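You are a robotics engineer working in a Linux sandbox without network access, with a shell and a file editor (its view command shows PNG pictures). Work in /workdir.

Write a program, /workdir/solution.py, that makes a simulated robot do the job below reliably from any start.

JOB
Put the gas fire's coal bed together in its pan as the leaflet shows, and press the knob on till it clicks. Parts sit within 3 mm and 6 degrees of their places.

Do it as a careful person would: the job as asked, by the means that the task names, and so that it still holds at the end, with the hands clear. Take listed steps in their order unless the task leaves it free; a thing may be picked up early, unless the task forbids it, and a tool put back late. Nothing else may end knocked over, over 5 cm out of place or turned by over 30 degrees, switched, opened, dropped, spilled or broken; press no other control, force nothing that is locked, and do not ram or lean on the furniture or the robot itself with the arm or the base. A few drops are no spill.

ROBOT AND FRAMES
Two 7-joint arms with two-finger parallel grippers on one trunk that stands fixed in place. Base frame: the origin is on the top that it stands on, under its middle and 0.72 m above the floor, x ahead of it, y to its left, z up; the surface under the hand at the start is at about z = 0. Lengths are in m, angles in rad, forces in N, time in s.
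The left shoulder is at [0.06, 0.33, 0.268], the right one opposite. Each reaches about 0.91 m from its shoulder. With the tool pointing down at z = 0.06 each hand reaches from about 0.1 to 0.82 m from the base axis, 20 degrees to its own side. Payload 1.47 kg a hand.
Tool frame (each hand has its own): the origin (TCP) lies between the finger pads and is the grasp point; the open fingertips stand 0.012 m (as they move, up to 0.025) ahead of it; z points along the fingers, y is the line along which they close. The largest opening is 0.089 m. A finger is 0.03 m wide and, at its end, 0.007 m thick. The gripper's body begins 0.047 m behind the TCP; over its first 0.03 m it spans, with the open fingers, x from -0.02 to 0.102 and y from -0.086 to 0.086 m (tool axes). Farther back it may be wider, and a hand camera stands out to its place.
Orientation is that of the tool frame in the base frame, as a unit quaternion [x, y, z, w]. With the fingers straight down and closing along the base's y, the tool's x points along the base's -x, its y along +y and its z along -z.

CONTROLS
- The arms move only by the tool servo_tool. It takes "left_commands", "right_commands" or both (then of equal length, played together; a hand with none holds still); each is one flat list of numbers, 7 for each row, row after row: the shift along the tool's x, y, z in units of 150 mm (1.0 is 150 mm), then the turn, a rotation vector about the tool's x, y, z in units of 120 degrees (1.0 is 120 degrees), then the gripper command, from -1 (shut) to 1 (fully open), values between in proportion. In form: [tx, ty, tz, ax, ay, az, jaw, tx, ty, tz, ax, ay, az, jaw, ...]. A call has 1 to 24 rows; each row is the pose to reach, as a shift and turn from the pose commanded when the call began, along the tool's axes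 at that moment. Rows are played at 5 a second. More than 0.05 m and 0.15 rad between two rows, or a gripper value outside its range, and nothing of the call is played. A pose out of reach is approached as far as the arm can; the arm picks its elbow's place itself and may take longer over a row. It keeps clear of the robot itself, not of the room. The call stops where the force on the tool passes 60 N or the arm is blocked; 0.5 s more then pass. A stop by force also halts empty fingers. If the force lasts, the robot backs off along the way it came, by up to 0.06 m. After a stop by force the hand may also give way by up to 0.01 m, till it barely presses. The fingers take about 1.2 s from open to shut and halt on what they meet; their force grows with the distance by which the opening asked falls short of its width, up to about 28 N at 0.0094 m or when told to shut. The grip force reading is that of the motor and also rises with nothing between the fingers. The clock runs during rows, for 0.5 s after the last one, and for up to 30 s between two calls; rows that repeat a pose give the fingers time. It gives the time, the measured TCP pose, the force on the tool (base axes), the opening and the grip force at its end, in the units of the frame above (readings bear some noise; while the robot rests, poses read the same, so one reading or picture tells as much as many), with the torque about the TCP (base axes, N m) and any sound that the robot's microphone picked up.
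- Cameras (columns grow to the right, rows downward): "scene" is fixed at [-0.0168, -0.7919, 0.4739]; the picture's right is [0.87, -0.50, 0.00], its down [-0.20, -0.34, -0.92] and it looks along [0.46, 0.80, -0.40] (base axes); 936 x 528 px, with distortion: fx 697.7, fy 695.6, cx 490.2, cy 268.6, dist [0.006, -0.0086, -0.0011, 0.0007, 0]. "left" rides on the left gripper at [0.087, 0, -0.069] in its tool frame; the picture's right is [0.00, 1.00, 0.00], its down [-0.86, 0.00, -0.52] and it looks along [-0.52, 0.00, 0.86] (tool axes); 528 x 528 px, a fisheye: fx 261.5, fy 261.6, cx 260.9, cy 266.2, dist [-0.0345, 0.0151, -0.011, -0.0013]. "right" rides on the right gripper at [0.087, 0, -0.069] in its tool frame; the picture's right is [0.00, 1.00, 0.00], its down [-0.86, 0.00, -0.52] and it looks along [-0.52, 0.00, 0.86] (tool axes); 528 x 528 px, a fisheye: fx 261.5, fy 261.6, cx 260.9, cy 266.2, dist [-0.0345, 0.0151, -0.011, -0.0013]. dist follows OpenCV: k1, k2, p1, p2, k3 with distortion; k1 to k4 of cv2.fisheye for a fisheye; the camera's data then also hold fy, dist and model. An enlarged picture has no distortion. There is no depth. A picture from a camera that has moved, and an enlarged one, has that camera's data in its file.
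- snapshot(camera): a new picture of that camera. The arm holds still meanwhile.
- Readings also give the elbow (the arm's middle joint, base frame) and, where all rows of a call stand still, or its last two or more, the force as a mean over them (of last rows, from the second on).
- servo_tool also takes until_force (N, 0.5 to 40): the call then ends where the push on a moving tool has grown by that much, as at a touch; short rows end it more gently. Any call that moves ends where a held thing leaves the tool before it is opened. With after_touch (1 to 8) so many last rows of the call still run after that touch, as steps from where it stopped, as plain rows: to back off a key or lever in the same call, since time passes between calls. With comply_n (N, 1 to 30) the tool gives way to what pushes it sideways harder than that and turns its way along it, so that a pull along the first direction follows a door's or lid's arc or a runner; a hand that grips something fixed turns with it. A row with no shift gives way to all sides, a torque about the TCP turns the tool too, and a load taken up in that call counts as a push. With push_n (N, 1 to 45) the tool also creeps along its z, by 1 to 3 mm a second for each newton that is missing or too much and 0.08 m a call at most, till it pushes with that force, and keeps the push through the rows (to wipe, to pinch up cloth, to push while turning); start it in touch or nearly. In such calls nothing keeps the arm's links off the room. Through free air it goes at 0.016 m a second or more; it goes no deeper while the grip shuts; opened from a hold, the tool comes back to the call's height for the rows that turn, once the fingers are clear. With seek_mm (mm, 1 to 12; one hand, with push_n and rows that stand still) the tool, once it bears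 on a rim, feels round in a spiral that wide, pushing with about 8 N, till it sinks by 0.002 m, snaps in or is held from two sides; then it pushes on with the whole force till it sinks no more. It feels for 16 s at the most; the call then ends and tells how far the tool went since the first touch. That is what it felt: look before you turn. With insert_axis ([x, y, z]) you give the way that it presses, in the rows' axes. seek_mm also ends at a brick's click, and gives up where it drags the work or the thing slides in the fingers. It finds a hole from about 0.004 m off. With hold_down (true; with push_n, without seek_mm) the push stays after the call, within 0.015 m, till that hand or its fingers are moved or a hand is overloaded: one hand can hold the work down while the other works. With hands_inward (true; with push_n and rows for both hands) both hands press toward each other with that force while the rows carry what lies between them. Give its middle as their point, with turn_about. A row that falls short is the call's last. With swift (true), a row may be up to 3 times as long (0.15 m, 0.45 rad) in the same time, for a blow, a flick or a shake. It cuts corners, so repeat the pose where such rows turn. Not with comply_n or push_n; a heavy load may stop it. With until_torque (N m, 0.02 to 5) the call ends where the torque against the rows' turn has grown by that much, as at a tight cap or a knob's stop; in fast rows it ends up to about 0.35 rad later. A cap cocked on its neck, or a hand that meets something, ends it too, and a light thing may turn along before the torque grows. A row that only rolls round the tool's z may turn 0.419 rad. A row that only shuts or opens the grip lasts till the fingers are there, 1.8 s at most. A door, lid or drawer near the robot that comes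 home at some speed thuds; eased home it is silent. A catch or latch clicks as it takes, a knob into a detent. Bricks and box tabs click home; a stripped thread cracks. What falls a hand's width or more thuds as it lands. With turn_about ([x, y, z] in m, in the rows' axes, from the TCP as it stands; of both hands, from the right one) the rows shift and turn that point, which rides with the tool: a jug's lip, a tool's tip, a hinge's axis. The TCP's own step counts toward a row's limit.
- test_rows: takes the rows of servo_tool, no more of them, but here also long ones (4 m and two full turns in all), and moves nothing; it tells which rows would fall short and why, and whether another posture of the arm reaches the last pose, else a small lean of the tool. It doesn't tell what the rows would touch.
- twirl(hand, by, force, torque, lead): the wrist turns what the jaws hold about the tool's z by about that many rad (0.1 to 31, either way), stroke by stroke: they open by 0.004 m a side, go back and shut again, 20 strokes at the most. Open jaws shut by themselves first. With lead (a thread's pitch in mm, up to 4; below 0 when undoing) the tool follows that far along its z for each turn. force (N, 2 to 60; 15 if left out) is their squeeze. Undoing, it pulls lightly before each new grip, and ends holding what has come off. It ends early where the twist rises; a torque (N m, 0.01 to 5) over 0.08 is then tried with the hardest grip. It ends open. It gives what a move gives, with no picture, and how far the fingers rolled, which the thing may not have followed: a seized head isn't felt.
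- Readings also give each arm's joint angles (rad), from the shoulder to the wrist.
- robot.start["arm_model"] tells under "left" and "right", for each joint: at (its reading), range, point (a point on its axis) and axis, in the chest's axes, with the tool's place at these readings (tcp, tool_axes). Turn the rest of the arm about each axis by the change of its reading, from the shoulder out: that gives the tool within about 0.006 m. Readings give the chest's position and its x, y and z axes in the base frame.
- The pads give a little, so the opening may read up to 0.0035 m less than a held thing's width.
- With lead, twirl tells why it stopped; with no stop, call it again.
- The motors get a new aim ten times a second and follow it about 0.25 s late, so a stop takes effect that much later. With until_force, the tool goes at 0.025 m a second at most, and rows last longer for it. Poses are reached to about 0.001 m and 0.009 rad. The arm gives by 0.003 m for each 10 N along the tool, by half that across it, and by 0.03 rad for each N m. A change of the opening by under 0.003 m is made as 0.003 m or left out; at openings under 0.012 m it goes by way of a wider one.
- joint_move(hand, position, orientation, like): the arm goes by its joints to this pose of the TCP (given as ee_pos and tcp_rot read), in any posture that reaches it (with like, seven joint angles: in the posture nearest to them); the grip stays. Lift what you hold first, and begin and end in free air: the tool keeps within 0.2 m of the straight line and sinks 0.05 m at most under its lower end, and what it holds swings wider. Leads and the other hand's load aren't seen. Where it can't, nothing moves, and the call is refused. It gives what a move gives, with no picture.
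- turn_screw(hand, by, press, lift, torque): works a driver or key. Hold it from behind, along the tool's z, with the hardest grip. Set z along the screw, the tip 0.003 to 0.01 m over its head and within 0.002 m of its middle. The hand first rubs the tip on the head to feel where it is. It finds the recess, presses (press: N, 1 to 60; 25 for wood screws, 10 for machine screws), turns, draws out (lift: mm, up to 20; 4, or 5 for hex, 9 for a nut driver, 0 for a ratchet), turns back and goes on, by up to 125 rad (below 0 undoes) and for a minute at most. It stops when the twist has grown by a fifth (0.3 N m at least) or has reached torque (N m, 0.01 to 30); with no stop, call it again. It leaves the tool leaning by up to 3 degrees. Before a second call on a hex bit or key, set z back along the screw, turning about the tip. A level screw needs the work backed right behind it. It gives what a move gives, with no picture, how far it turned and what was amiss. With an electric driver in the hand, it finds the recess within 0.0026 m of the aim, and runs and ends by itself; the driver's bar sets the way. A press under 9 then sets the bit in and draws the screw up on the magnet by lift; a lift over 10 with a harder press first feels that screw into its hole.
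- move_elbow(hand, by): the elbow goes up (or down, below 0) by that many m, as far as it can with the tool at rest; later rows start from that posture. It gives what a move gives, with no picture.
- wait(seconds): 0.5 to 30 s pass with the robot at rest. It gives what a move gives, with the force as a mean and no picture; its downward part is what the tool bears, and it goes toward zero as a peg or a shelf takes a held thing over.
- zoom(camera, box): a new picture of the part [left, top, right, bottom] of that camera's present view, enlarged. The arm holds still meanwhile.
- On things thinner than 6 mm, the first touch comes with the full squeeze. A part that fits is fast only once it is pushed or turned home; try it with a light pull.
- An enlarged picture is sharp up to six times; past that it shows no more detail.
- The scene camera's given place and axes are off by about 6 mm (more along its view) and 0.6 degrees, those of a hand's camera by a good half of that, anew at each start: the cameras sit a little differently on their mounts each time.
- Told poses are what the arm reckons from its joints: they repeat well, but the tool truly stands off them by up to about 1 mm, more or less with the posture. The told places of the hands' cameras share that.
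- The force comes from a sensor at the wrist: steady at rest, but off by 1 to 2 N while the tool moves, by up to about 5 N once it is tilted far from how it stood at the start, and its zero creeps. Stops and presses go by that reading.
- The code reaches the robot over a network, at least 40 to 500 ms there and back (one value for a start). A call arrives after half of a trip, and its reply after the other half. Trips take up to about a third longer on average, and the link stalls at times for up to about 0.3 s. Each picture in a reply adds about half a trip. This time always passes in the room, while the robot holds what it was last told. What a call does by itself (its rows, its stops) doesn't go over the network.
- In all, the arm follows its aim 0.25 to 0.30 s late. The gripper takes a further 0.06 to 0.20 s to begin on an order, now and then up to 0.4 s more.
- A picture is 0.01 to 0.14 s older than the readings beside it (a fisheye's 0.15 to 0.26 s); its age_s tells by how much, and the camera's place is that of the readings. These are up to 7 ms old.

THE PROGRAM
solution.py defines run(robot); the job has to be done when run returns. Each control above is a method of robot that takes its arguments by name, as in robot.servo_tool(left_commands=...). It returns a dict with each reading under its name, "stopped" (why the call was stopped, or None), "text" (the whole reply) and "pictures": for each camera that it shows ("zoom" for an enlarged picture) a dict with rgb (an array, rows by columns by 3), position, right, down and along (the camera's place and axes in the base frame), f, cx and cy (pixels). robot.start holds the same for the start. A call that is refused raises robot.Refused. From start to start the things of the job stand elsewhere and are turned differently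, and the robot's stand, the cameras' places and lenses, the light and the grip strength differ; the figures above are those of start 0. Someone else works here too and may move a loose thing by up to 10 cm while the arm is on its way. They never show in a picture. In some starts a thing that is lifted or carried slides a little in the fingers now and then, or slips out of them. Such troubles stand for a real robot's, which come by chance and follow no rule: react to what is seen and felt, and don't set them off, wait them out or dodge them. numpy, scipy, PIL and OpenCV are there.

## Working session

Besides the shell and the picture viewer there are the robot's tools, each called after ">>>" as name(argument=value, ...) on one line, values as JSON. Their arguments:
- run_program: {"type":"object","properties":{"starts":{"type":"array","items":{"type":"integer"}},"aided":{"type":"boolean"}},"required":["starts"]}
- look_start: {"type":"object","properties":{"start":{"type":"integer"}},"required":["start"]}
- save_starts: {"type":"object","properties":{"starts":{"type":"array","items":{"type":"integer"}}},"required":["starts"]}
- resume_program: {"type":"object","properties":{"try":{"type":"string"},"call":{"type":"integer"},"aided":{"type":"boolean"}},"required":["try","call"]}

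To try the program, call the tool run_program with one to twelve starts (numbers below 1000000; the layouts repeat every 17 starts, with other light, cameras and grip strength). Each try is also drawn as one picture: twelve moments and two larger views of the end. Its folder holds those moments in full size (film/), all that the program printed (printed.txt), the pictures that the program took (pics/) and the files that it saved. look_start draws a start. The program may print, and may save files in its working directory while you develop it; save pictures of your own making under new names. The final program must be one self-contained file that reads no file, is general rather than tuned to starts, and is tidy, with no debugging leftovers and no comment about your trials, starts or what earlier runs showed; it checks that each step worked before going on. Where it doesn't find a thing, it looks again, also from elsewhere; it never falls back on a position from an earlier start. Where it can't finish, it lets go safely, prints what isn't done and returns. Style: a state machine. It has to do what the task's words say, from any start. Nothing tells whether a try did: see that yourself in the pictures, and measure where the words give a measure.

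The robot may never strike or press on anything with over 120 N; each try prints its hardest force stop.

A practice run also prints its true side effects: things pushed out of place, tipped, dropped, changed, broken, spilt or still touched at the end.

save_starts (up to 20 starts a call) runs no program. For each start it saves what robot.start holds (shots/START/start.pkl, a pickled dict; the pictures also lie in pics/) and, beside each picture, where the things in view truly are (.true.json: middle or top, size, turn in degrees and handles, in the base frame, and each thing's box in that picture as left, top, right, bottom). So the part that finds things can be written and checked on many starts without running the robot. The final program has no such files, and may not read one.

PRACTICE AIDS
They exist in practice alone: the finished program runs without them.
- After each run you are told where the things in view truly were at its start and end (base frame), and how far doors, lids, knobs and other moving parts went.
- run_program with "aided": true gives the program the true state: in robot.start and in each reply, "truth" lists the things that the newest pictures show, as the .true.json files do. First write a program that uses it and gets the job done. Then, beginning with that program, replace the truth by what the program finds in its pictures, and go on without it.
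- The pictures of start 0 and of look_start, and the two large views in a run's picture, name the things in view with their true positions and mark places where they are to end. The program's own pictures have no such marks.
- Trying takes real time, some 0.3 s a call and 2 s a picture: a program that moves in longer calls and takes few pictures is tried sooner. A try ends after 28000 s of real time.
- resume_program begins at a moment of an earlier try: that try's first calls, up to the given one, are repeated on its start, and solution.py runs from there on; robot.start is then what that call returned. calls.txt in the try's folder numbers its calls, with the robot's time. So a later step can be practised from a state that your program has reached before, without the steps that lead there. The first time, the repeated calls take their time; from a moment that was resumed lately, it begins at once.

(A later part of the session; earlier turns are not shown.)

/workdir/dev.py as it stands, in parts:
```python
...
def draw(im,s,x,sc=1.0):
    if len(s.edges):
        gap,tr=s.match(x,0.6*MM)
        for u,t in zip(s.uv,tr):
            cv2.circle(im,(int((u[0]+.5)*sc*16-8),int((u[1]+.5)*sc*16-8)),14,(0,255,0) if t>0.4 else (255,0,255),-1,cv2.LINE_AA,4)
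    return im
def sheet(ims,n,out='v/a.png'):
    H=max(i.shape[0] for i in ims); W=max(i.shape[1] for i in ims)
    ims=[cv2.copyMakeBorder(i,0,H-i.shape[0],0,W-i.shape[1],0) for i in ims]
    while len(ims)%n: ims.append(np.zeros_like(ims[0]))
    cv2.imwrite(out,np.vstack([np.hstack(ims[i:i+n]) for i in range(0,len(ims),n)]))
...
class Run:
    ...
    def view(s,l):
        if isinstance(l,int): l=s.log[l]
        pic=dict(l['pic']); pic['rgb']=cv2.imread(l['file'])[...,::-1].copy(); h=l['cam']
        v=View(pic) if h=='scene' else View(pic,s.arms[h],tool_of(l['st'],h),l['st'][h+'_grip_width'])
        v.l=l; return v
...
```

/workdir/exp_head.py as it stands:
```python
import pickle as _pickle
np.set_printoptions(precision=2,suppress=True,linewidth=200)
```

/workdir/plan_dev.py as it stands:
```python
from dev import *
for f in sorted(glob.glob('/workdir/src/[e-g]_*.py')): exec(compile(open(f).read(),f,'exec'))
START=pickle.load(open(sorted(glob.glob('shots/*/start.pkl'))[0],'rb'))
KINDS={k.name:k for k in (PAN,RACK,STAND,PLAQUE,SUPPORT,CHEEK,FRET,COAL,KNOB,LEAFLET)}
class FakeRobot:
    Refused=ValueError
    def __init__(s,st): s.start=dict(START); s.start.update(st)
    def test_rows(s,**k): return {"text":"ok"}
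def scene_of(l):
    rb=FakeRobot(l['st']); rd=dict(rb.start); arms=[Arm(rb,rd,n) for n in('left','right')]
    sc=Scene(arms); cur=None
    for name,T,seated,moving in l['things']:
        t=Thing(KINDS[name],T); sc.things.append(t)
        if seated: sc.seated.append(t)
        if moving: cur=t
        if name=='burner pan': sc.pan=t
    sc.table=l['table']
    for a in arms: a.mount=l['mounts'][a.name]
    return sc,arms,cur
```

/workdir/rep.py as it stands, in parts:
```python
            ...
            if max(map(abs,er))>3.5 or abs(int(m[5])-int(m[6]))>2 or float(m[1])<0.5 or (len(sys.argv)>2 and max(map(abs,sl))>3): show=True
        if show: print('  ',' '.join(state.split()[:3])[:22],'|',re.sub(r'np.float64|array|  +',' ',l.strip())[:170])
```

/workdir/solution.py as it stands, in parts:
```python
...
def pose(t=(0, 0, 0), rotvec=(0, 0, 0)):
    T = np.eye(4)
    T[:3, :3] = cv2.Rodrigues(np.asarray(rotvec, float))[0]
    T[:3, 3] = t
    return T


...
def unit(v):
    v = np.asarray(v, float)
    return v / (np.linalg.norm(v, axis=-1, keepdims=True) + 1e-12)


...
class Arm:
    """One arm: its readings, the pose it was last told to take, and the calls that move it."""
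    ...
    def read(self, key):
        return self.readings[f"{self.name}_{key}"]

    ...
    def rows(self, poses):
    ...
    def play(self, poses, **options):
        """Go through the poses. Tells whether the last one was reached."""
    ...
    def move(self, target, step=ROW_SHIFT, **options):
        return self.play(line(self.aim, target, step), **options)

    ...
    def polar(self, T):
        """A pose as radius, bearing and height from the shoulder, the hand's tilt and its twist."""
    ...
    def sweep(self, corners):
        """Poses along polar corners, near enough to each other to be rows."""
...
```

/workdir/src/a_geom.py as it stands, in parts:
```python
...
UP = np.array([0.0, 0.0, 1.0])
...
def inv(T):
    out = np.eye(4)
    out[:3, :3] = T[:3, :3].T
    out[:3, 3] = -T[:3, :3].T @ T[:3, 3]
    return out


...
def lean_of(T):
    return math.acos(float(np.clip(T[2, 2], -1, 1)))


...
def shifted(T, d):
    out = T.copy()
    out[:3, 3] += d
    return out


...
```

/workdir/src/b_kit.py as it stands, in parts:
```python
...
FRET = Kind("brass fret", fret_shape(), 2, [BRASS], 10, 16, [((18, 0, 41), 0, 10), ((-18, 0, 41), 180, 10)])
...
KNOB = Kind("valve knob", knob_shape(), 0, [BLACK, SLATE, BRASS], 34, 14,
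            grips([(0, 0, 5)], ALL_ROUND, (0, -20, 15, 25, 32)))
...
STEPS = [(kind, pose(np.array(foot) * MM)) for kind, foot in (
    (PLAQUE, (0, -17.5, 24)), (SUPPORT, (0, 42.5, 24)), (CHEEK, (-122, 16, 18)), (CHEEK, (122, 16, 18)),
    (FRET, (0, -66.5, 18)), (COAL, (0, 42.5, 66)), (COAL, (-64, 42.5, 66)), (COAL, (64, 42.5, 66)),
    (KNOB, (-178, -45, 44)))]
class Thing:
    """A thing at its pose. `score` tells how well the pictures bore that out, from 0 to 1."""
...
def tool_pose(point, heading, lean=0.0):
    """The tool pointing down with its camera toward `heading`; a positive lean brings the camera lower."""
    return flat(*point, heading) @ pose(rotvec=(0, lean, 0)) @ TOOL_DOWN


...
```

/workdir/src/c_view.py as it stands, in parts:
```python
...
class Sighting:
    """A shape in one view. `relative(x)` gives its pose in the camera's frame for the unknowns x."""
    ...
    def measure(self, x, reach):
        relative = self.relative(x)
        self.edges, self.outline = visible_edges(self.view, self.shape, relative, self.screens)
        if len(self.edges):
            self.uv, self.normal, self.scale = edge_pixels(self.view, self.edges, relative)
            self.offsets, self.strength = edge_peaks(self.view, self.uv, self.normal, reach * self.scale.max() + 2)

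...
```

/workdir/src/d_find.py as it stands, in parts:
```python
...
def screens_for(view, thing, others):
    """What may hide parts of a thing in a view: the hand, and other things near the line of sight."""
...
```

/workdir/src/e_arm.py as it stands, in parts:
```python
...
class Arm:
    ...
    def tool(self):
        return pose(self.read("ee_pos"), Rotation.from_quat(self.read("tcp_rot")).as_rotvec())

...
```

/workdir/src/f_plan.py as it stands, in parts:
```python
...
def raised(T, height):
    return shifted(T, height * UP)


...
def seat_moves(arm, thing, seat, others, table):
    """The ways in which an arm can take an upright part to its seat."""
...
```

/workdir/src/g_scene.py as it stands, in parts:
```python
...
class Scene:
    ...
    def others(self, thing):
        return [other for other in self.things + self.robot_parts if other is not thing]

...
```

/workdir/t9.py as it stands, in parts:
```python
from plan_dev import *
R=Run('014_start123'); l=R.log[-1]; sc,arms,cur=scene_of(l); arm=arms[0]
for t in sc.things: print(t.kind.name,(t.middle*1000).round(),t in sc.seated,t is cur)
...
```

```bash
cd /workdir && cat > exp2.py <<'E'
def frame(y,z,p):
    y,z=unit(y),unit(z); T=np.eye(4); T[:3,:3]=np.c_[np.cross(y,z),y,z]; T[:3,3]=p; return T
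def run(robot):
    rd=dict(robot.start); L,R=[Arm(robot,rd,n) for n in("left","right")]
    for a in (L,R): a.move(raised(a.aim,0.36-a.aim[2,3]))
    c=np.array([0.33,0,0.27])
    def go(a,T):
        ps=a.sweep([a.polar(a.aim),a.polar(T)]); t=robot.test_rows(**a.rows([ps[i] for i in np.unique(np.linspace(0,len(ps)-1,24).round().astype(int))]))["text"]
        ok=a.play(ps); print(a.name,ok,t[:150].replace("\n"," "),a.polar(T),np.array(a.read("joint angles")),a.read("elbow"))
    for name,(yl,yr),wl,wr in (("cross",((1,0,0),(0,-1,1)),0.07,0.034),("cross2",((0,1,-1),(1,0,0)),0.07,0.034)):
      zl,zr=(0,-1,-1),(0,1,-1)
      if name=="cross": TL,TR=frame((-1,0,0),zl,c),frame((0,-1,-1),zr,c)
      else: TL,TR=frame((0,-1,1),zl,c),frame((1,0,0),zr,c)
      L.order,R.order=wl,wr
      go(L,TL@pose((0,0,-0.10))); go(R,TR@pose((0,0,-0.10)))
      L.move(TL@pose((0,0,-0.03)))
      ps=[TR@pose((0,0,-0.10+0.005*i)) for i in range(1,21)]
      print(name,robot.test_rows(**R.rows(ps))["text"][:400])
      L.move(TL@pose((0,0,-0.10)))
    robot.snapshot(camera="scene")
E
cat src/[a-e]_*.py src/f_plan.py exp_head.py exp2.py > solution.py
```

```text
(no output)
```

>>> run_program(starts=[7], aided=true)

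```text
start 7: the program ran to its end; ended at 28 s after 18 calls; force stops 0; side effects: none; picture: runs/016_start7/film.png
truly, at the start (base frame, m): burner pan middle [0.355, 0.042, 0.029], turned -96.0 degrees; burner plaque middle [0.344, 0.278, 0.013], turned -6.0 degrees; coal support middle [0.371, 0.398, 0.025], turned -4.0 degrees; moulded coal middle [0.459, -0.227, 0.021], turned -98.0 degrees; moulded coal middle [0.543, -0.255, 0.021], turned -61.0 degrees; moulded coal middle [0.47, -0.412, 0.021], turned 70.0 degrees; side cheek middle [0.188, -0.396, 0.058], turned -101.0 degrees; side cheek middle [0.176, -0.455, 0.058], turned -101.0 degrees; brass fret middle [0.357, -0.278, 0.044], turned -96.0 degrees; valve knob middle [0.169, 0.119, 0.011], turned 143.0 degrees; fret stand middle [0.357, -0.278, 0.011], turned -96.0 degrees; gas fire leaflet middle [0.605, 0.027, 0.132], turned -89.0 degrees; cheek rack middle [0.182, -0.426, 0.011], turned -101.0 degrees
truly, at the end (base frame, m): burner pan middle [0.355, 0.042, 0.029], turned -96.0 degrees; burner plaque middle [0.344, 0.278, 0.013], turned -6.0 degrees; coal support middle [0.371, 0.398, 0.025], turned -4.0 degrees; moulded coal middle [0.459, -0.227, 0.021], turned -98.0 degrees; moulded coal middle [0.543, -0.255, 0.021], turned -61.0 degrees; moulded coal middle [0.47, -0.412, 0.021], turned 70.0 degrees; side cheek middle [0.188, -0.396, 0.058], turned -101.0 degrees; side cheek middle [0.176, -0.455, 0.058], turned -101.0 degrees; brass fret middle [0.357, -0.278, 0.044], turned -96.0 degrees; valve knob middle [0.169, 0.119, 0.011], turned 143.0 degrees; gas fire leaflet middle [0.605, 0.027, 0.132], turned -89.0 degrees; fret stand middle [0.357, -0.278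, 0.011], turned -96.0 degrees
left True every row is in reach [ 0.37 -0.77  0.34 -0.57 -0.54 -0.81] [ 0.47 -0.67 -0.06  2.52  0.79  1.07 -1.48] [-0.0629, 0.395, 0.531]
right True every row is in reach [ 0.37  0.76  0.34  0.57 -0.54 -0.76] [ 0.77 -0.71 -0.28  2.54  0.61  0.95  0.24] [-0.0391, -0.4459, 0.523]
cross every row is in reach
left True every row is in reach [ 0.37 -0.77  0.34 -0.57 -0.54  0.77] [ 0.21 -0.67  0.13  2.5   0.91  1.18  0.01] [-0.0801, 0.3531, 0.5299]
right True every row is in reach [ 0.37  0.76  0.34  0.57 -0.54  0.81] [ 1.13 -0.83 -0.55  2.57  0.3   0.83 -1.09] [0.005, -0.509, 0.499]
cross2 every row is in reach
```

```bash
cd /workdir && python - <<'E'
from plan_dev import *
R=Run('014_start115'); l=R.log[-1]; sc,arms,cur=scene_of(l)
k=[t for t in sc.things if t.kind is KNOB][0]; print(k.pose[:3,3],sc.table,[(t.kind.name,(t.middle*1000).round()) for t in sc.things if t not in sc.seated])
for a in arms:
    for m in sorted(seat_moves(a,k,sc.pan.pose@STEPS[8][1],sc.others(k),sc.table),key=lambda m:m.cost)[:8]:
        T=k.pose@m.grip; print(a.name,round(m.cost,1),a.polar(T))
E
cat > exp3.py <<'E'
def run(robot):
    rd=dict(robot.start); L,R=[Arm(robot,rd,n) for n in("left","right")]
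    k=[t for t in robot.snapshot(camera="left")["truth"] if t["name"]=="valve knob"]
    p=np.array([*KP,-0.004]); L.order=0.054
    b=L.polar(pose(p))[1]; print(L.polar(pose(p)),L.shoulder,L.read("joint angles"))
    for lean in (25,32,40,-30,-45,-60):
        out=[]
        for dh in (-60,-30,-15,0,15,30,60):
            T=tool_pose(p+UP*(0.005+0.015*abs(math.sin(math.radians(lean)))),b+math.radians(dh)+(math.pi if lean<0 else 0),math.radians(lean))@pose((0,0,-0.024))
            pre=T@pose((0,0,-0.07)); a,e=L.polar(L.aim),L.polar(pre); o=e.copy(); o[0]=0.27; o[2]=0.2; a2=a.copy(); a2[2]=0.25
            ps=L.sweep([a,a2,o,e]); ps=[ps[i] for i in np.unique(np.linspace(0,len(ps)-1,20).round().astype(int))]+[T@pose((0,0,-d)) for d in (0.05,0.03,0.015,0)]
            try: t=robot.test_rows(**L.rows(ps))["text"]
            except robot.Refused as ex: t="row ref "+str(ex)[:20]
            import re
            out.append("ok" if "every" in t else "%s:%s"%(re.search(r"row (\w+)",t)[1],(re.search(r"\(row \d+: (.*?);",t) or "??")[1][-14:]))
        print(lean,out)
E
```

```text
[ 0.155  0.34  -0.011] -0.010925288927056374 [('burner pan', array([346., 287.,  17.])), ('leaflet', array([575., 357., 123.])), ('cheek rack', array([167., -77.,   0.])), ('fret stand', array([411., -60.,  -1.])), ('moulded coal', array([398., 197.,  78.])), ('valve knob', array([155., 340.,   0.]))]
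left 8.6 [ 0.105  0.14   0.023 -0.146  0.411  0.342]
left 10.6 [ 0.106  0.176  0.023 -0.3    0.471  0.567]
left 10.8 [ 0.104  0.163  0.023 -0.239  0.365  0.581]
left 12.7 [ 0.104  0.201  0.023 -0.402  0.387  0.804]
left 17.6 [ 0.101 -0.016  0.023  0.491  0.267 -1.073]
left 19.2 [ 0.102  0.183  0.023 -0.32   0.297  0.823]
right 28.8 [ 0.666  1.419  0.023  0.331 -0.45  -2.508]
```

```bash
cd /workdir && (cat src/[a-e]_*.py src/f_plan.py exp_head.py; echo "KP=(0.155,0.34)"; sed 's/-0.004\]/-0.011]/' exp3.py) > solution.py; grep -n "lean\|near" aided1.py | head -40
```

```text
(no output)
```

>>> resume_program(try="014_start115", call=345, aided=true)

```text
start 115: the program ran to its end; ended at 668 s after 43 calls; force stops 0; side effects: none; picture: runs/017_start115/film.png
truly, at the start (base frame, m): burner pan middle [0.347, 0.287, 0.019], turned -85.0 degrees; burner plaque middle [0.258, 0.529, 0.003], turned 3.0 degrees; coal support middle [0.358, 0.668, 0.015], turned 5.0 degrees; moulded coal middle [0.545, 0.064, 0.011], turned -105.0 degrees; moulded coal middle [0.564, -0.014, 0.011], turned -30.0 degrees; moulded coal middle [0.537, -0.112, 0.011], turned 91.0 degrees; side cheek middle [0.15, -0.052, 0.048], turned -55.0 degrees; side cheek middle [0.184, -0.101, 0.048], turned -55.0 degrees; brass fret middle [0.412, -0.059, 0.035], turned -86.0 degrees; valve knob middle [0.155, 0.34, 0.001], turned -180.0 degrees; fret stand middle [0.412, -0.059, 0.001], turned -86.0 degrees; verandah post middle [0.368, 0.888, 0.069], turned -88.0 degrees; short pine tree middle [0.444, 0.877, 0.066], turned -88.0 degrees; verandah post middle [0.365, 0.958, 0.069], turned -88.0 degrees; gas fire leaflet middle [0.576, 0.358, 0.123], turned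 -89.0 degrees; cheek rack middle [0.167, -0.077, 0.001], turned -55.0 degrees
truly, at the end (base frame, m): burner pan middle [0.347, 0.287, 0.019], turned -85.0 degrees; burner plaque middle [0.332, 0.255, 0.027], turned -85.0 degrees; coal support middle [0.392, 0.261, 0.039], turned -85.0 degrees; moulded coal middle [0.397, 0.198, 0.077], turned -86.0 degrees; moulded coal middle [0.391, 0.261, 0.077], turned -86.0 degrees; moulded coal middle [0.386, 0.324, 0.077], turned -84.0 degrees; side cheek middle [0.354, 0.38, 0.058], turned -85.0 degrees; side cheek middle [0.377, 0.137, 0.058], turned -85.0 degrees; brass fret middle [0.284, 0.251, 0.045], turned -85.0 degrees; valve knob middle [0.155, 0.34, 0.001], turned -180.0 degrees; gas fire leaflet middle [0.576, 0.358, 0.123], turned -89.0 degrees; cedar slat middle [0.356, -0.583, 0.067], turned -88.0 degrees; fret stand middle [0.412, -0.059, 0.001], turned -86.0 degrees; cedar slat middle [0.401, -0.581, 0.067], turned -88.0 degrees; cheek rack middle [0.167, -0.077, 0.001], turned -55.0 degrees; cedar slat middle [0.446, -0.58, 0.067], turned -88.0 degrees
[ 0.1   0.1  -0.01 -0.    0.   -0.1 ] [0.06 0.33 0.27] [0.18, -0.527, 0.288, 2.74, 0.173, 0.915, 0.328]
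25 ["20:e robot's body", "20:e robot's body", 'ok', 'ok', 'ok', 'ok', "21:e robot's body"]
32 ["21:e robot's body", 'ok', 'ok', 'ok', 'ok', 'ok', "21:e robot's body"]
40 ["22:e robot's body", 'ok', 'ok', 'ok', 'ok', 'ok', "22:e robot's body"]
-30 ["21:e robot's body", "22:e robot's body", "22:e robot's body", "23:e robot's body", "22:e robot's body", "22:e robot's body", "21:e robot's body"]
-45 ["22:e robot's body", 'ok', 'ok', 'ok', 'ok', 'ok', "22:e robot's body"]
-60 ["23:e robot's body", 'ok', 'ok', 'ok', 'ok', 'ok', "23:e robot's body"]
```

```bash
cd /workdir && grep -h -A3 -E "^(grasp|align|approach) (brass|side)" runs/014_*/dev.txt | grep -E "^(grasp|align|approach) (brass|side)|held|recheck" | sed 's/ call.*//' | awk '/^[a-z]/{s=$0;next}{print s,$0}' | grep brass | cut -c1-150 | sed 's/  */ /g' | head -70
```

```text
approach brass fret recheck True err [-0.4 0.8 -2.9] tilt 0/0 dyaw -0
grasp brass fret recheck True err [-0.3 0.8 -2.7] tilt 0/0 dyaw -0
grasp brass fret held 0.90 slid [ 0. -0.3 0.5] [ 0.1 -1.2 -0.3] err [ 0.7 1.7 -3.6] tilt 1/0 dyaw -0
align brass fret held 0.91 slid [ 0.1 -0.1 -1. ] [0.1 0.2 0.1] err [ 0.2 0.9 -2.2] tilt 2/2 dyaw -0
align brass fret held 0.92 slid [ 0.1 -0.2 0.4] [0.1 1.1 0.2] err [ 0.6 0.5 -4.4] tilt 1/1 dyaw -1
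approach brass fret recheck True err [0.2 1.2 0.8] tilt 0/0 dyaw 0
grasp brass fret recheck True err [0.2 1. 0.2] tilt 0/0 dyaw 0
grasp brass fret STOPPED
grasp brass fret not held 0.0
approach brass fret recheck True err [ 0.5 0.7 -0.3] tilt 0/0 dyaw -0
grasp brass fret recheck True err [ 0.4 0.6 -0.3] tilt 0/0 dyaw -0
grasp brass fret held 0.92 slid [0.3 0.1 0.7] [ 0. -0.8 0. ] err [ 0.5 1.8 -0.6] tilt 1/0 dyaw -0
align brass fret held 0.94 slid [ 0.2 0.1 -2. ] [ 0.1 -1.3 0.2] err [-0.4 1.7 2.2] tilt 1/0 dyaw 0
align brass fret held 0.95 slid [-0.1 0.1 -1.6] [ 0.1 -1.2 0.1] err [0.6 1.6 1.7] tilt 0/1 dyaw 0
approach brass fret recheck True err [-0.7 -1.1 -2.2] tilt 0/0 dyaw -1
grasp brass fret recheck True err [-0.5 -1.3 -0.6] tilt 0/0 dyaw -1
grasp brass fret held 0.94 slid [-0.2 0.2 -3.2] [ 0.1 -0.3 0.5] err [-0.1 -1.2 1.1] tilt 0/0 dyaw -0
align brass fret held 0.95 slid [-0.1 0.1 -3.5] [ 0.1 -1.1 0.3] err [-0.3 -0.9 1. ] tilt 0/1 dyaw -0
align brass fret held 0.91 slid [-0.5 -0.3 -3.5] [ 0.1 -0.8 0.4] err [ 0.2 -1.4 1.2] tilt 0/1 dyaw -1
approach brass fret recheck True err [-0.2 -0.4 -0.9] tilt 0/0 dyaw -0
grasp brass fret recheck True err [ 0.2 -0.7 0. ] tilt 0/0 dyaw -0
grasp brass fret held 0.87 slid [-0.4 -0.1 -1.2] [0.1 0. 0.4] err [-0.3 -0.6 0.2] tilt 0/0 dyaw 0
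align brass fret held 0.90 slid [-0.7 -0.2 -2.3] [ 0.1 -1.1 0.4] err [-0.6 -1.2 2.7] tilt 1/0 dyaw -0
align brass fret held 0.91 slid [-0.8 -0.2 -3.1] [ 0.2 -1.3 0.5] err [-0.5 -1.5 3. ] tilt 0/2 dyaw -0
approach brass fret recheck True err [ 0.2 0. -1.2] tilt 0/0 dyaw -0
grasp brass fret recheck True err [ 0.3 0.2 -1.2] tilt 0/0 dyaw -0
grasp brass fret held 0.94 slid [-0.6 -0.3 3.1] [0.1 1.1 0.2] err [ 0.7 0.2 -3.9] tilt 1/0 dyaw -0
align brass fret held 0.91 slid [-0.4 -0.4 5.8] [0.1 2.6 0. ] err [ 0.7 -1.1 -6. ] tilt 1/1 dyaw 0
align brass fret held 0.88 slid [ 0.1 -0.4 6.6] [0.1 3.1 0.2] err [ 0.4 -1.2 -7.8] tilt 1/3 dyaw -1
approach brass fret recheck True err [ 0.5 0.8 -0.6] tilt 0/0 dyaw 0
grasp brass fret recheck True err [-0.3 0.5 -0.7] tilt 0/0 dyaw 0
grasp brass fret held 0.91 slid [-1. -0.1 -0.9] [ 0. -0.3 -0.2] err [0.6 1.2 0.1] tilt 0/1 dyaw 0
align brass fret held 0.84 slid [-0.9 -0.2 -1.7] [ 0. -0.9 -0.2] err [-0. -0.8 0.5] tilt 1/0 dyaw -0
align brass fret held 0.86 slid [-1.2 -0.2 -1.6] [ 0.1 -1.1 -0.1] err [ 0.1 -1.3 0.4] tilt 0/1 dyaw 0
approach brass fret recheck True err [-0.3 -0.2 -0.5] tilt 0/0 dyaw 0
grasp brass fret recheck True err [-0.3 -0.5 0.1] tilt 0/0 dyaw 0
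grasp brass fret held 0.91 slid [-1.2 -0.1 -0.2] [0. 0.3 0.1] err [-0. -0.6 -0.5] tilt 0/0 dyaw -0
align brass fret held 0.77 slid [-1.1 -0.3 0.7] [0.1 0.5 0.3] err [-0.2 -0.5 -1.5] tilt 0/0 dyaw -0
align brass fret held 0.75 slid [-1. -0.3 0.7] [0.1 0.6 0.4] err [-0.1 -0.2 -1.4] tilt 0/1 dyaw 0
align brass fret held 0.73 slid [-1. -0.4 -0.3] [0. 0. 0.2] err [-0.2 -0.9 0.2] tilt 0/0 dyaw 0
approach brass fret recheck True err [-0.7 -0.4 1.4] tilt 0/0 dyaw -0
grasp brass fret recheck True err [-0.5 -0.2 1.7] tilt 0/0 dyaw -0
grasp brass fret held 0.93 slid [ 0.6 -0.4 1.6] [0. 0.1 0.1] err [-0.5 0.2 -0.1] tilt 0/0 dyaw 0
align brass fret held 0.93 slid [ 0.7 -0.2 2. ] [ 0. -0.1 0.2] err [-0.7 -0.3 -0.5] tilt 0/0 dyaw -1
align brass fret held 0.93 slid [ 0.4 -0.5 1.9] [ 0. -0.2 0. ] err [-0.9 -0.3 -0.3] tilt 0/1 dyaw -0
approach brass fret recheck True err [ 0. -1.1 -0. ] tilt 0/0 dyaw -0
grasp brass fret recheck True err [ 0.2 -0.4 0.7] tilt 0/0 dyaw -0
grasp brass fret held 0.92 slid [ 0.4 -0.1 0.3] [ 0. -1.2 0.1] err [ 0.1 -1.1 -0. ] tilt 1/0 dyaw -0
align brass fret held 0.96 slid [ 0.3 -0.3 0.3] [ 0.1 -1.2 0.2] err [-0.3 -0.8 -0.5] tilt 0/1 dyaw 0
align brass fret held 0.92 slid [ 0.7 -0.1 0.3] [ 0.1 -1.2 0.2] err [ 0.2 -1.5 0.1] tilt 0/1 dyaw 0
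```

```bash
cd /workdir && cat > t12.py <<'E'
from dev import *
ims=[]
for d in ('014_start123','014_start115'):
    R=Run(d)
    ls=[l for l in R.log if l['tag']=='align brass fret']; l=ls[0]; h=l['cam']; R.arms[h].mount=l['mounts'][h]; v=R.view(l)
    t=[t for t in l['truth'] if t['name']=='brass fret'][0]; print(t)
    T=v.tool@R.log[R.log.index(l)+1]['in_hand']; th=Thing(FRET,T); print(th.middle,math.degrees(lean_of(T)))
    th2=Thing(FRET,shifted(T,np.array(t['centre'])-th.middle))
    for x in (th,th2):
        s=Sighting(v,FRET.shape,lambda _:inv(v.camera)@x.pose,screens_for(v,x,[])); s.measure(0,0.002)
        im=cv2.resize(v.rgb[...,::-1],None,fx=2.4,fy=2.4,interpolation=cv2.INTER_CUBIC); draw(im,s,0,2.4); ims.append(im[:1000,440:820])
sheet(ims,4)
E
python t12.py
```

```text
{'name': 'brass fret', 'centre': [0.367, 0.2, 0.098], 'size': [0.25, 0.01, 0.073], 'yaw': -98.0, 'tilt': 1, 'foot_top_z': [0.059, 0.138]}
[0.368 0.199 0.092] 1.332555271536727
{'name': 'brass fret', 'centre': [0.281, 0.248, 0.092], 'size': [0.25, 0.01, 0.073], 'yaw': -85.0, 'tilt': 2, 'foot_top_z': [0.052, 0.132]}
[0.281 0.249 0.09 ] 1.7223127924317774
```

View /workdir/v/a.png

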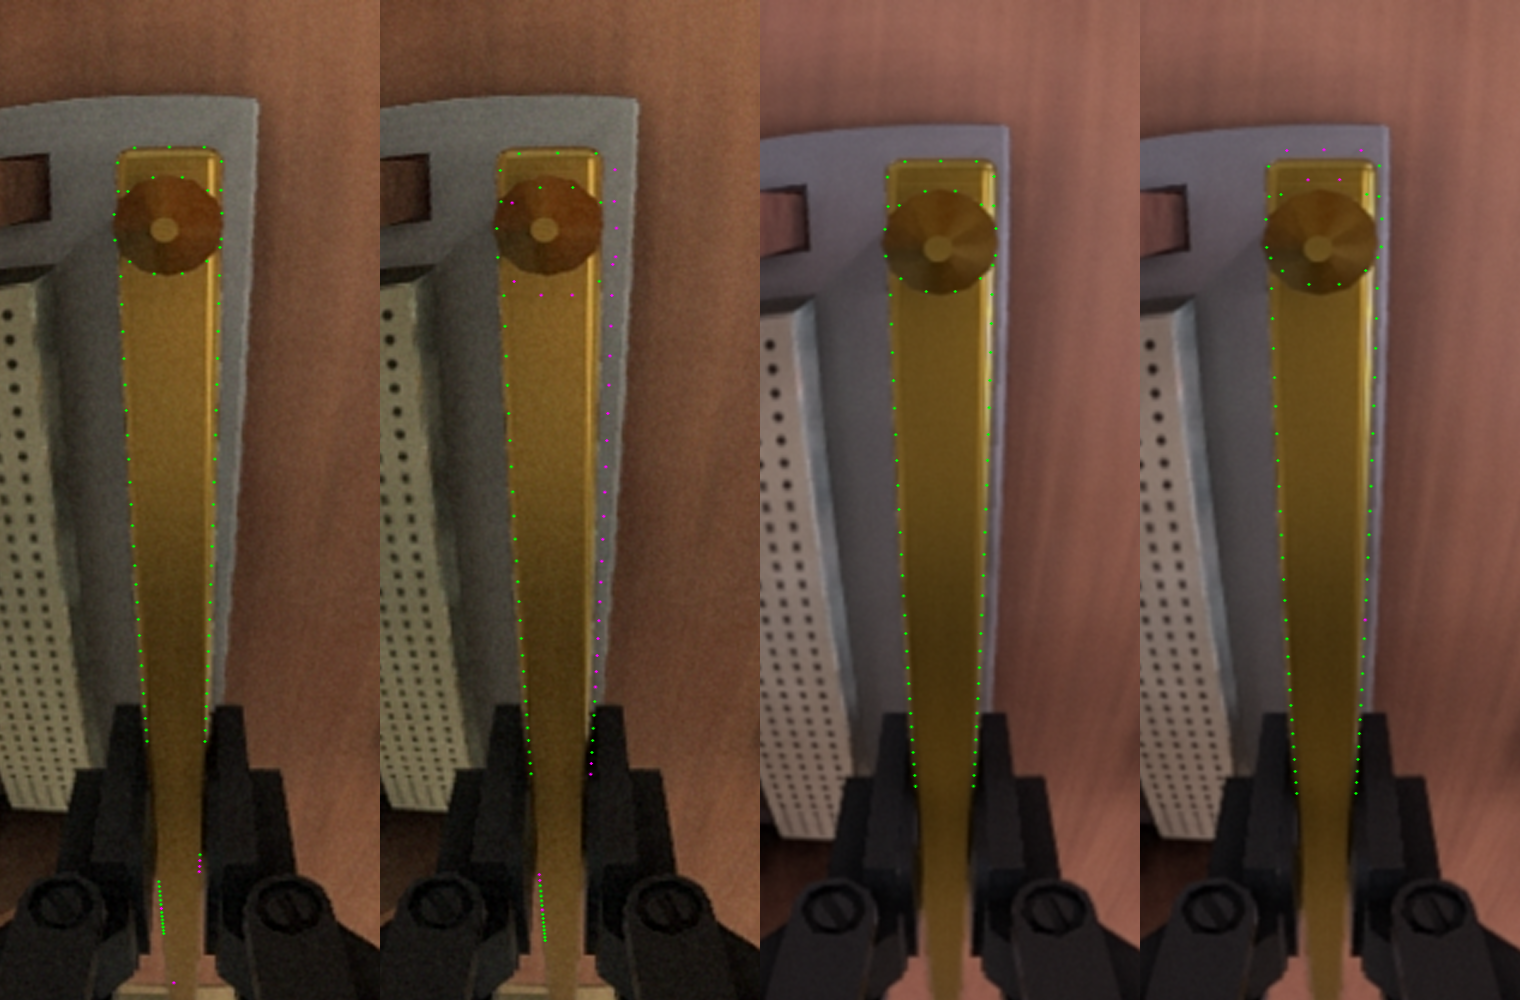

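```bash
cd /workdir && cat > t12.py <<'E'
from dev import *
ims=[]
for d in ('123','115','122','125','120','121'):
    R=Run('014_start'+d)
    ls=[l for l in R.log if l['tag']=='align brass fret']; l=ls[0]; h=l['cam']; R.arms[h].mount=l['mounts'][h]; v=R.view(l)
    T=v.tool@R.log[R.log.index(l)+1]['in_hand']; x=Thing(FRET,T)
    s=Sighting(v,FRET.shape,lambda _:inv(v.camera)@x.pose,screens_for(v,x,[])[:0]); s.measure(0,0.002)
    im=cv2.resize(v.rgb[...,::-1],None,fx=8,fy=8,interpolation=cv2.INTER_CUBIC); draw(im,s,0,8); c=int(s.uv[np.argmax(s.uv[:,1]),0]*8); ims.append(im[385*8:455*8,c-120:c+120])
sheet(ims,6)
E
python t12.py
```

```text
(no output)
```

View /workdir/v/a.png

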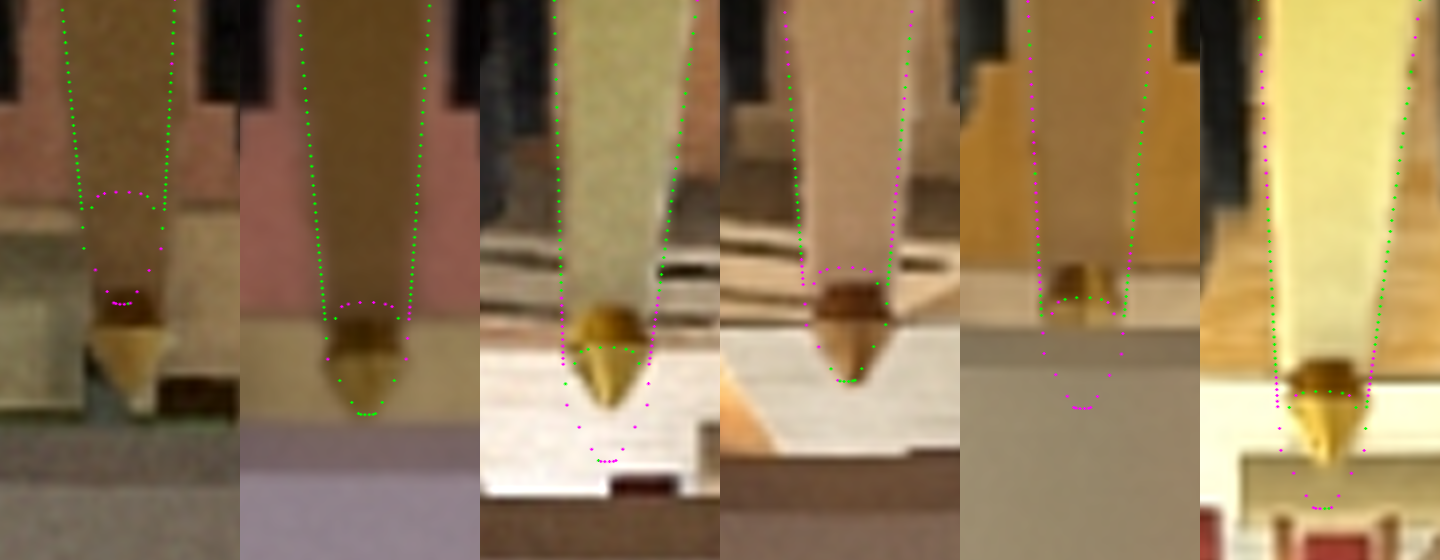

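```bash
cd /workdir && grep -B12 -A22 "not held 0.054" runs/014_start124/dev.txt | sed 's/np.float64//g; s/array//g' | cut -c1-200; cat > t13.py <<'E'
from dev import *
R=Run('014_start124')
i0=[i for i,l in enumerate(R.log) if l['tag'].startswith('look_again')][0]
ims=[]
for i in range(i0-3,i0+7):
    l=R.log[i]; v=R.view(l); print(i,l['tag'],l['st'][l['cam']+'_grip_width'],l['st'][l['cam']+'_finger_force'],[(t['centre'],t['tilt']) for t in l['truth'] if t['name']=='moulded coal'][-1:]); ims.append(cv2.resize((255*(v.rgb[...,::-1]/255.)**0.7).astype(np.uint8),(396,396)))
sheet(ims[:8],4)
E
python t13.py
```

```text
check moulded coal call 322 t 551 cpu 55
    sits False ((0.54), (0.65), ([-1.8,  0.4, -5. ]), 2.3, 2) err [ 0.   0.3 -2. ] tilt 2/0 dyaw -0
CHOSE moulded coal right cost 5.9 lean 0 open 0.066
approach moulded coal call 331 t 562 cpu 56
    recheck True err [-1.3 -1.3 -3.8] tilt 0/0 dyaw -1
grasp moulded coal call 336 t 572 cpu 56
    recheck True err [-0.7 -0.8 -2.2] tilt 0/0 dyaw -1
    held 0.92 slid [ 0.7 -1.1 -1.1] [-0.5  0.4 -1.9] err [-1.  -1.5 -2.8] tilt 1/0 dyaw 0
carry moulded coal call 344 t 584 cpu 56
align moulded coal call 347 t 592 cpu 57
    held 0.81 slid [ 1.7 -1.3 -2.1] [-0.4 -0.6 -2.6] err [ 0.7  0.6 -1.7] tilt 1/1 dyaw 2
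    held 0.74 slid [ 3.1 -0.7 -2.9] [-0.3 -1.7 -2.2] err [-0.3  0.3 -0.7] tilt 1/7 dyaw 1
    not held 0.0543
lost moulded coal call 355 t 600 cpu 57
look_again moulded coal call 357 t 605 cpu 57
    guesses moulded coal 2 [(0.5, [529, -132, 13])]
    closer moulded coal 0.61 at [ 531. -134.   12.] lean 0 err [-0.8  0.   0.2] tilt 0/64 dyaw 171
    TRUTH [([0.469, -0.167, 0.078], [0.047, 0.047, 0.042], -89.0, 0), ([0.469, -0.102, 0.078], [0.047, 0.047, 0.042], -100.0, 0), ([0.532, -0.134, 0.012], [0.047, 0.047, 0.042], 23.0, 64)]
CHOSE moulded coal left cost 8.1 lean 0 open 0.066
approach moulded coal call 378 t 643 cpu 59
    recheck True err [-0.1  1.3 -1.9] tilt 2/0 dyaw 3
CHOSE moulded coal left cost 8.6 lean 0 open 0.066
approach moulded coal call 384 t 654 cpu 59
    recheck True err [-0.1  1.  -1.4] tilt 2/0 dyaw 1
grasp moulded coal call 388 t 658 cpu 59
    recheck True err [-0.1  0.7 -0.9] tilt 2/0 dyaw 1
    held 0.89 slid [-0.   0.8  0.3] [ 0.7  1.5 -1.1] err [-0.3  0.4 -1.2] tilt 2/0 dyaw 1
carry moulded coal call 396 t 670 cpu 60
align moulded coal call 398 t 672 cpu 60
    held 0.89 slid [0.3 0.6 0.4] [ 1.6  2.1 -0.8] err [ 0.2  0.5 -1.5] tilt 1/2 dyaw 1
    held 0.86 slid [ 0.4  0.7 -0.1] [1.8 2.  0. ] err [ 0.5  0.6 -1.6] tilt 0/2 dyaw 0
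insert moulded coal call 404 t 678 cpu 60
    short -0.5 pan err [ 0.4  0.8 -1.2] tilt 0/0 dyaw 0
check moulded coal call 407 t 685 cpu 60
    sits True ((0.7), (0.72), ([-0.5, -0.9, -1.7]), 2.0, 1) err [-0.8  1.4 -0.4] tilt 0/0 dyaw -0
71 align moulded coal 0.0455 21.9 [([0.47, -0.105, 0.122], 1)]
72 align moulded coal 0.0455 22.1 [([0.477, -0.103, 0.119], 7)]
73 align moulded coal 0.0543 15.9 [([0.471, -0.103, 0.121], 11)]
74 look_again moulded coal 0.0664 0.0 [([0.532, -0.134, 0.012], 64)]
75 look_again moulded coal 0.0664 0.0 [([0.532, -0.134, 0.012], 64)]
76 look_again moulded coal 0.0664 0.1 [([0.532, -0.134, 0.012], 64)]
77 look_again moulded coal 0.0664 0.0 [([0.532, -0.134, 0.012], 64)]
78 approach moulded coal 0.0656 0.1 [([0.532, -0.134, 0.012], 64)]
79 approach moulded coal 0.0656 0.1 [([0.532, -0.134, 0.012], 64)]
80 grasp moulded coal 0.0656 0.1 [([0.532, -0.134, 0.012], 64)]
```

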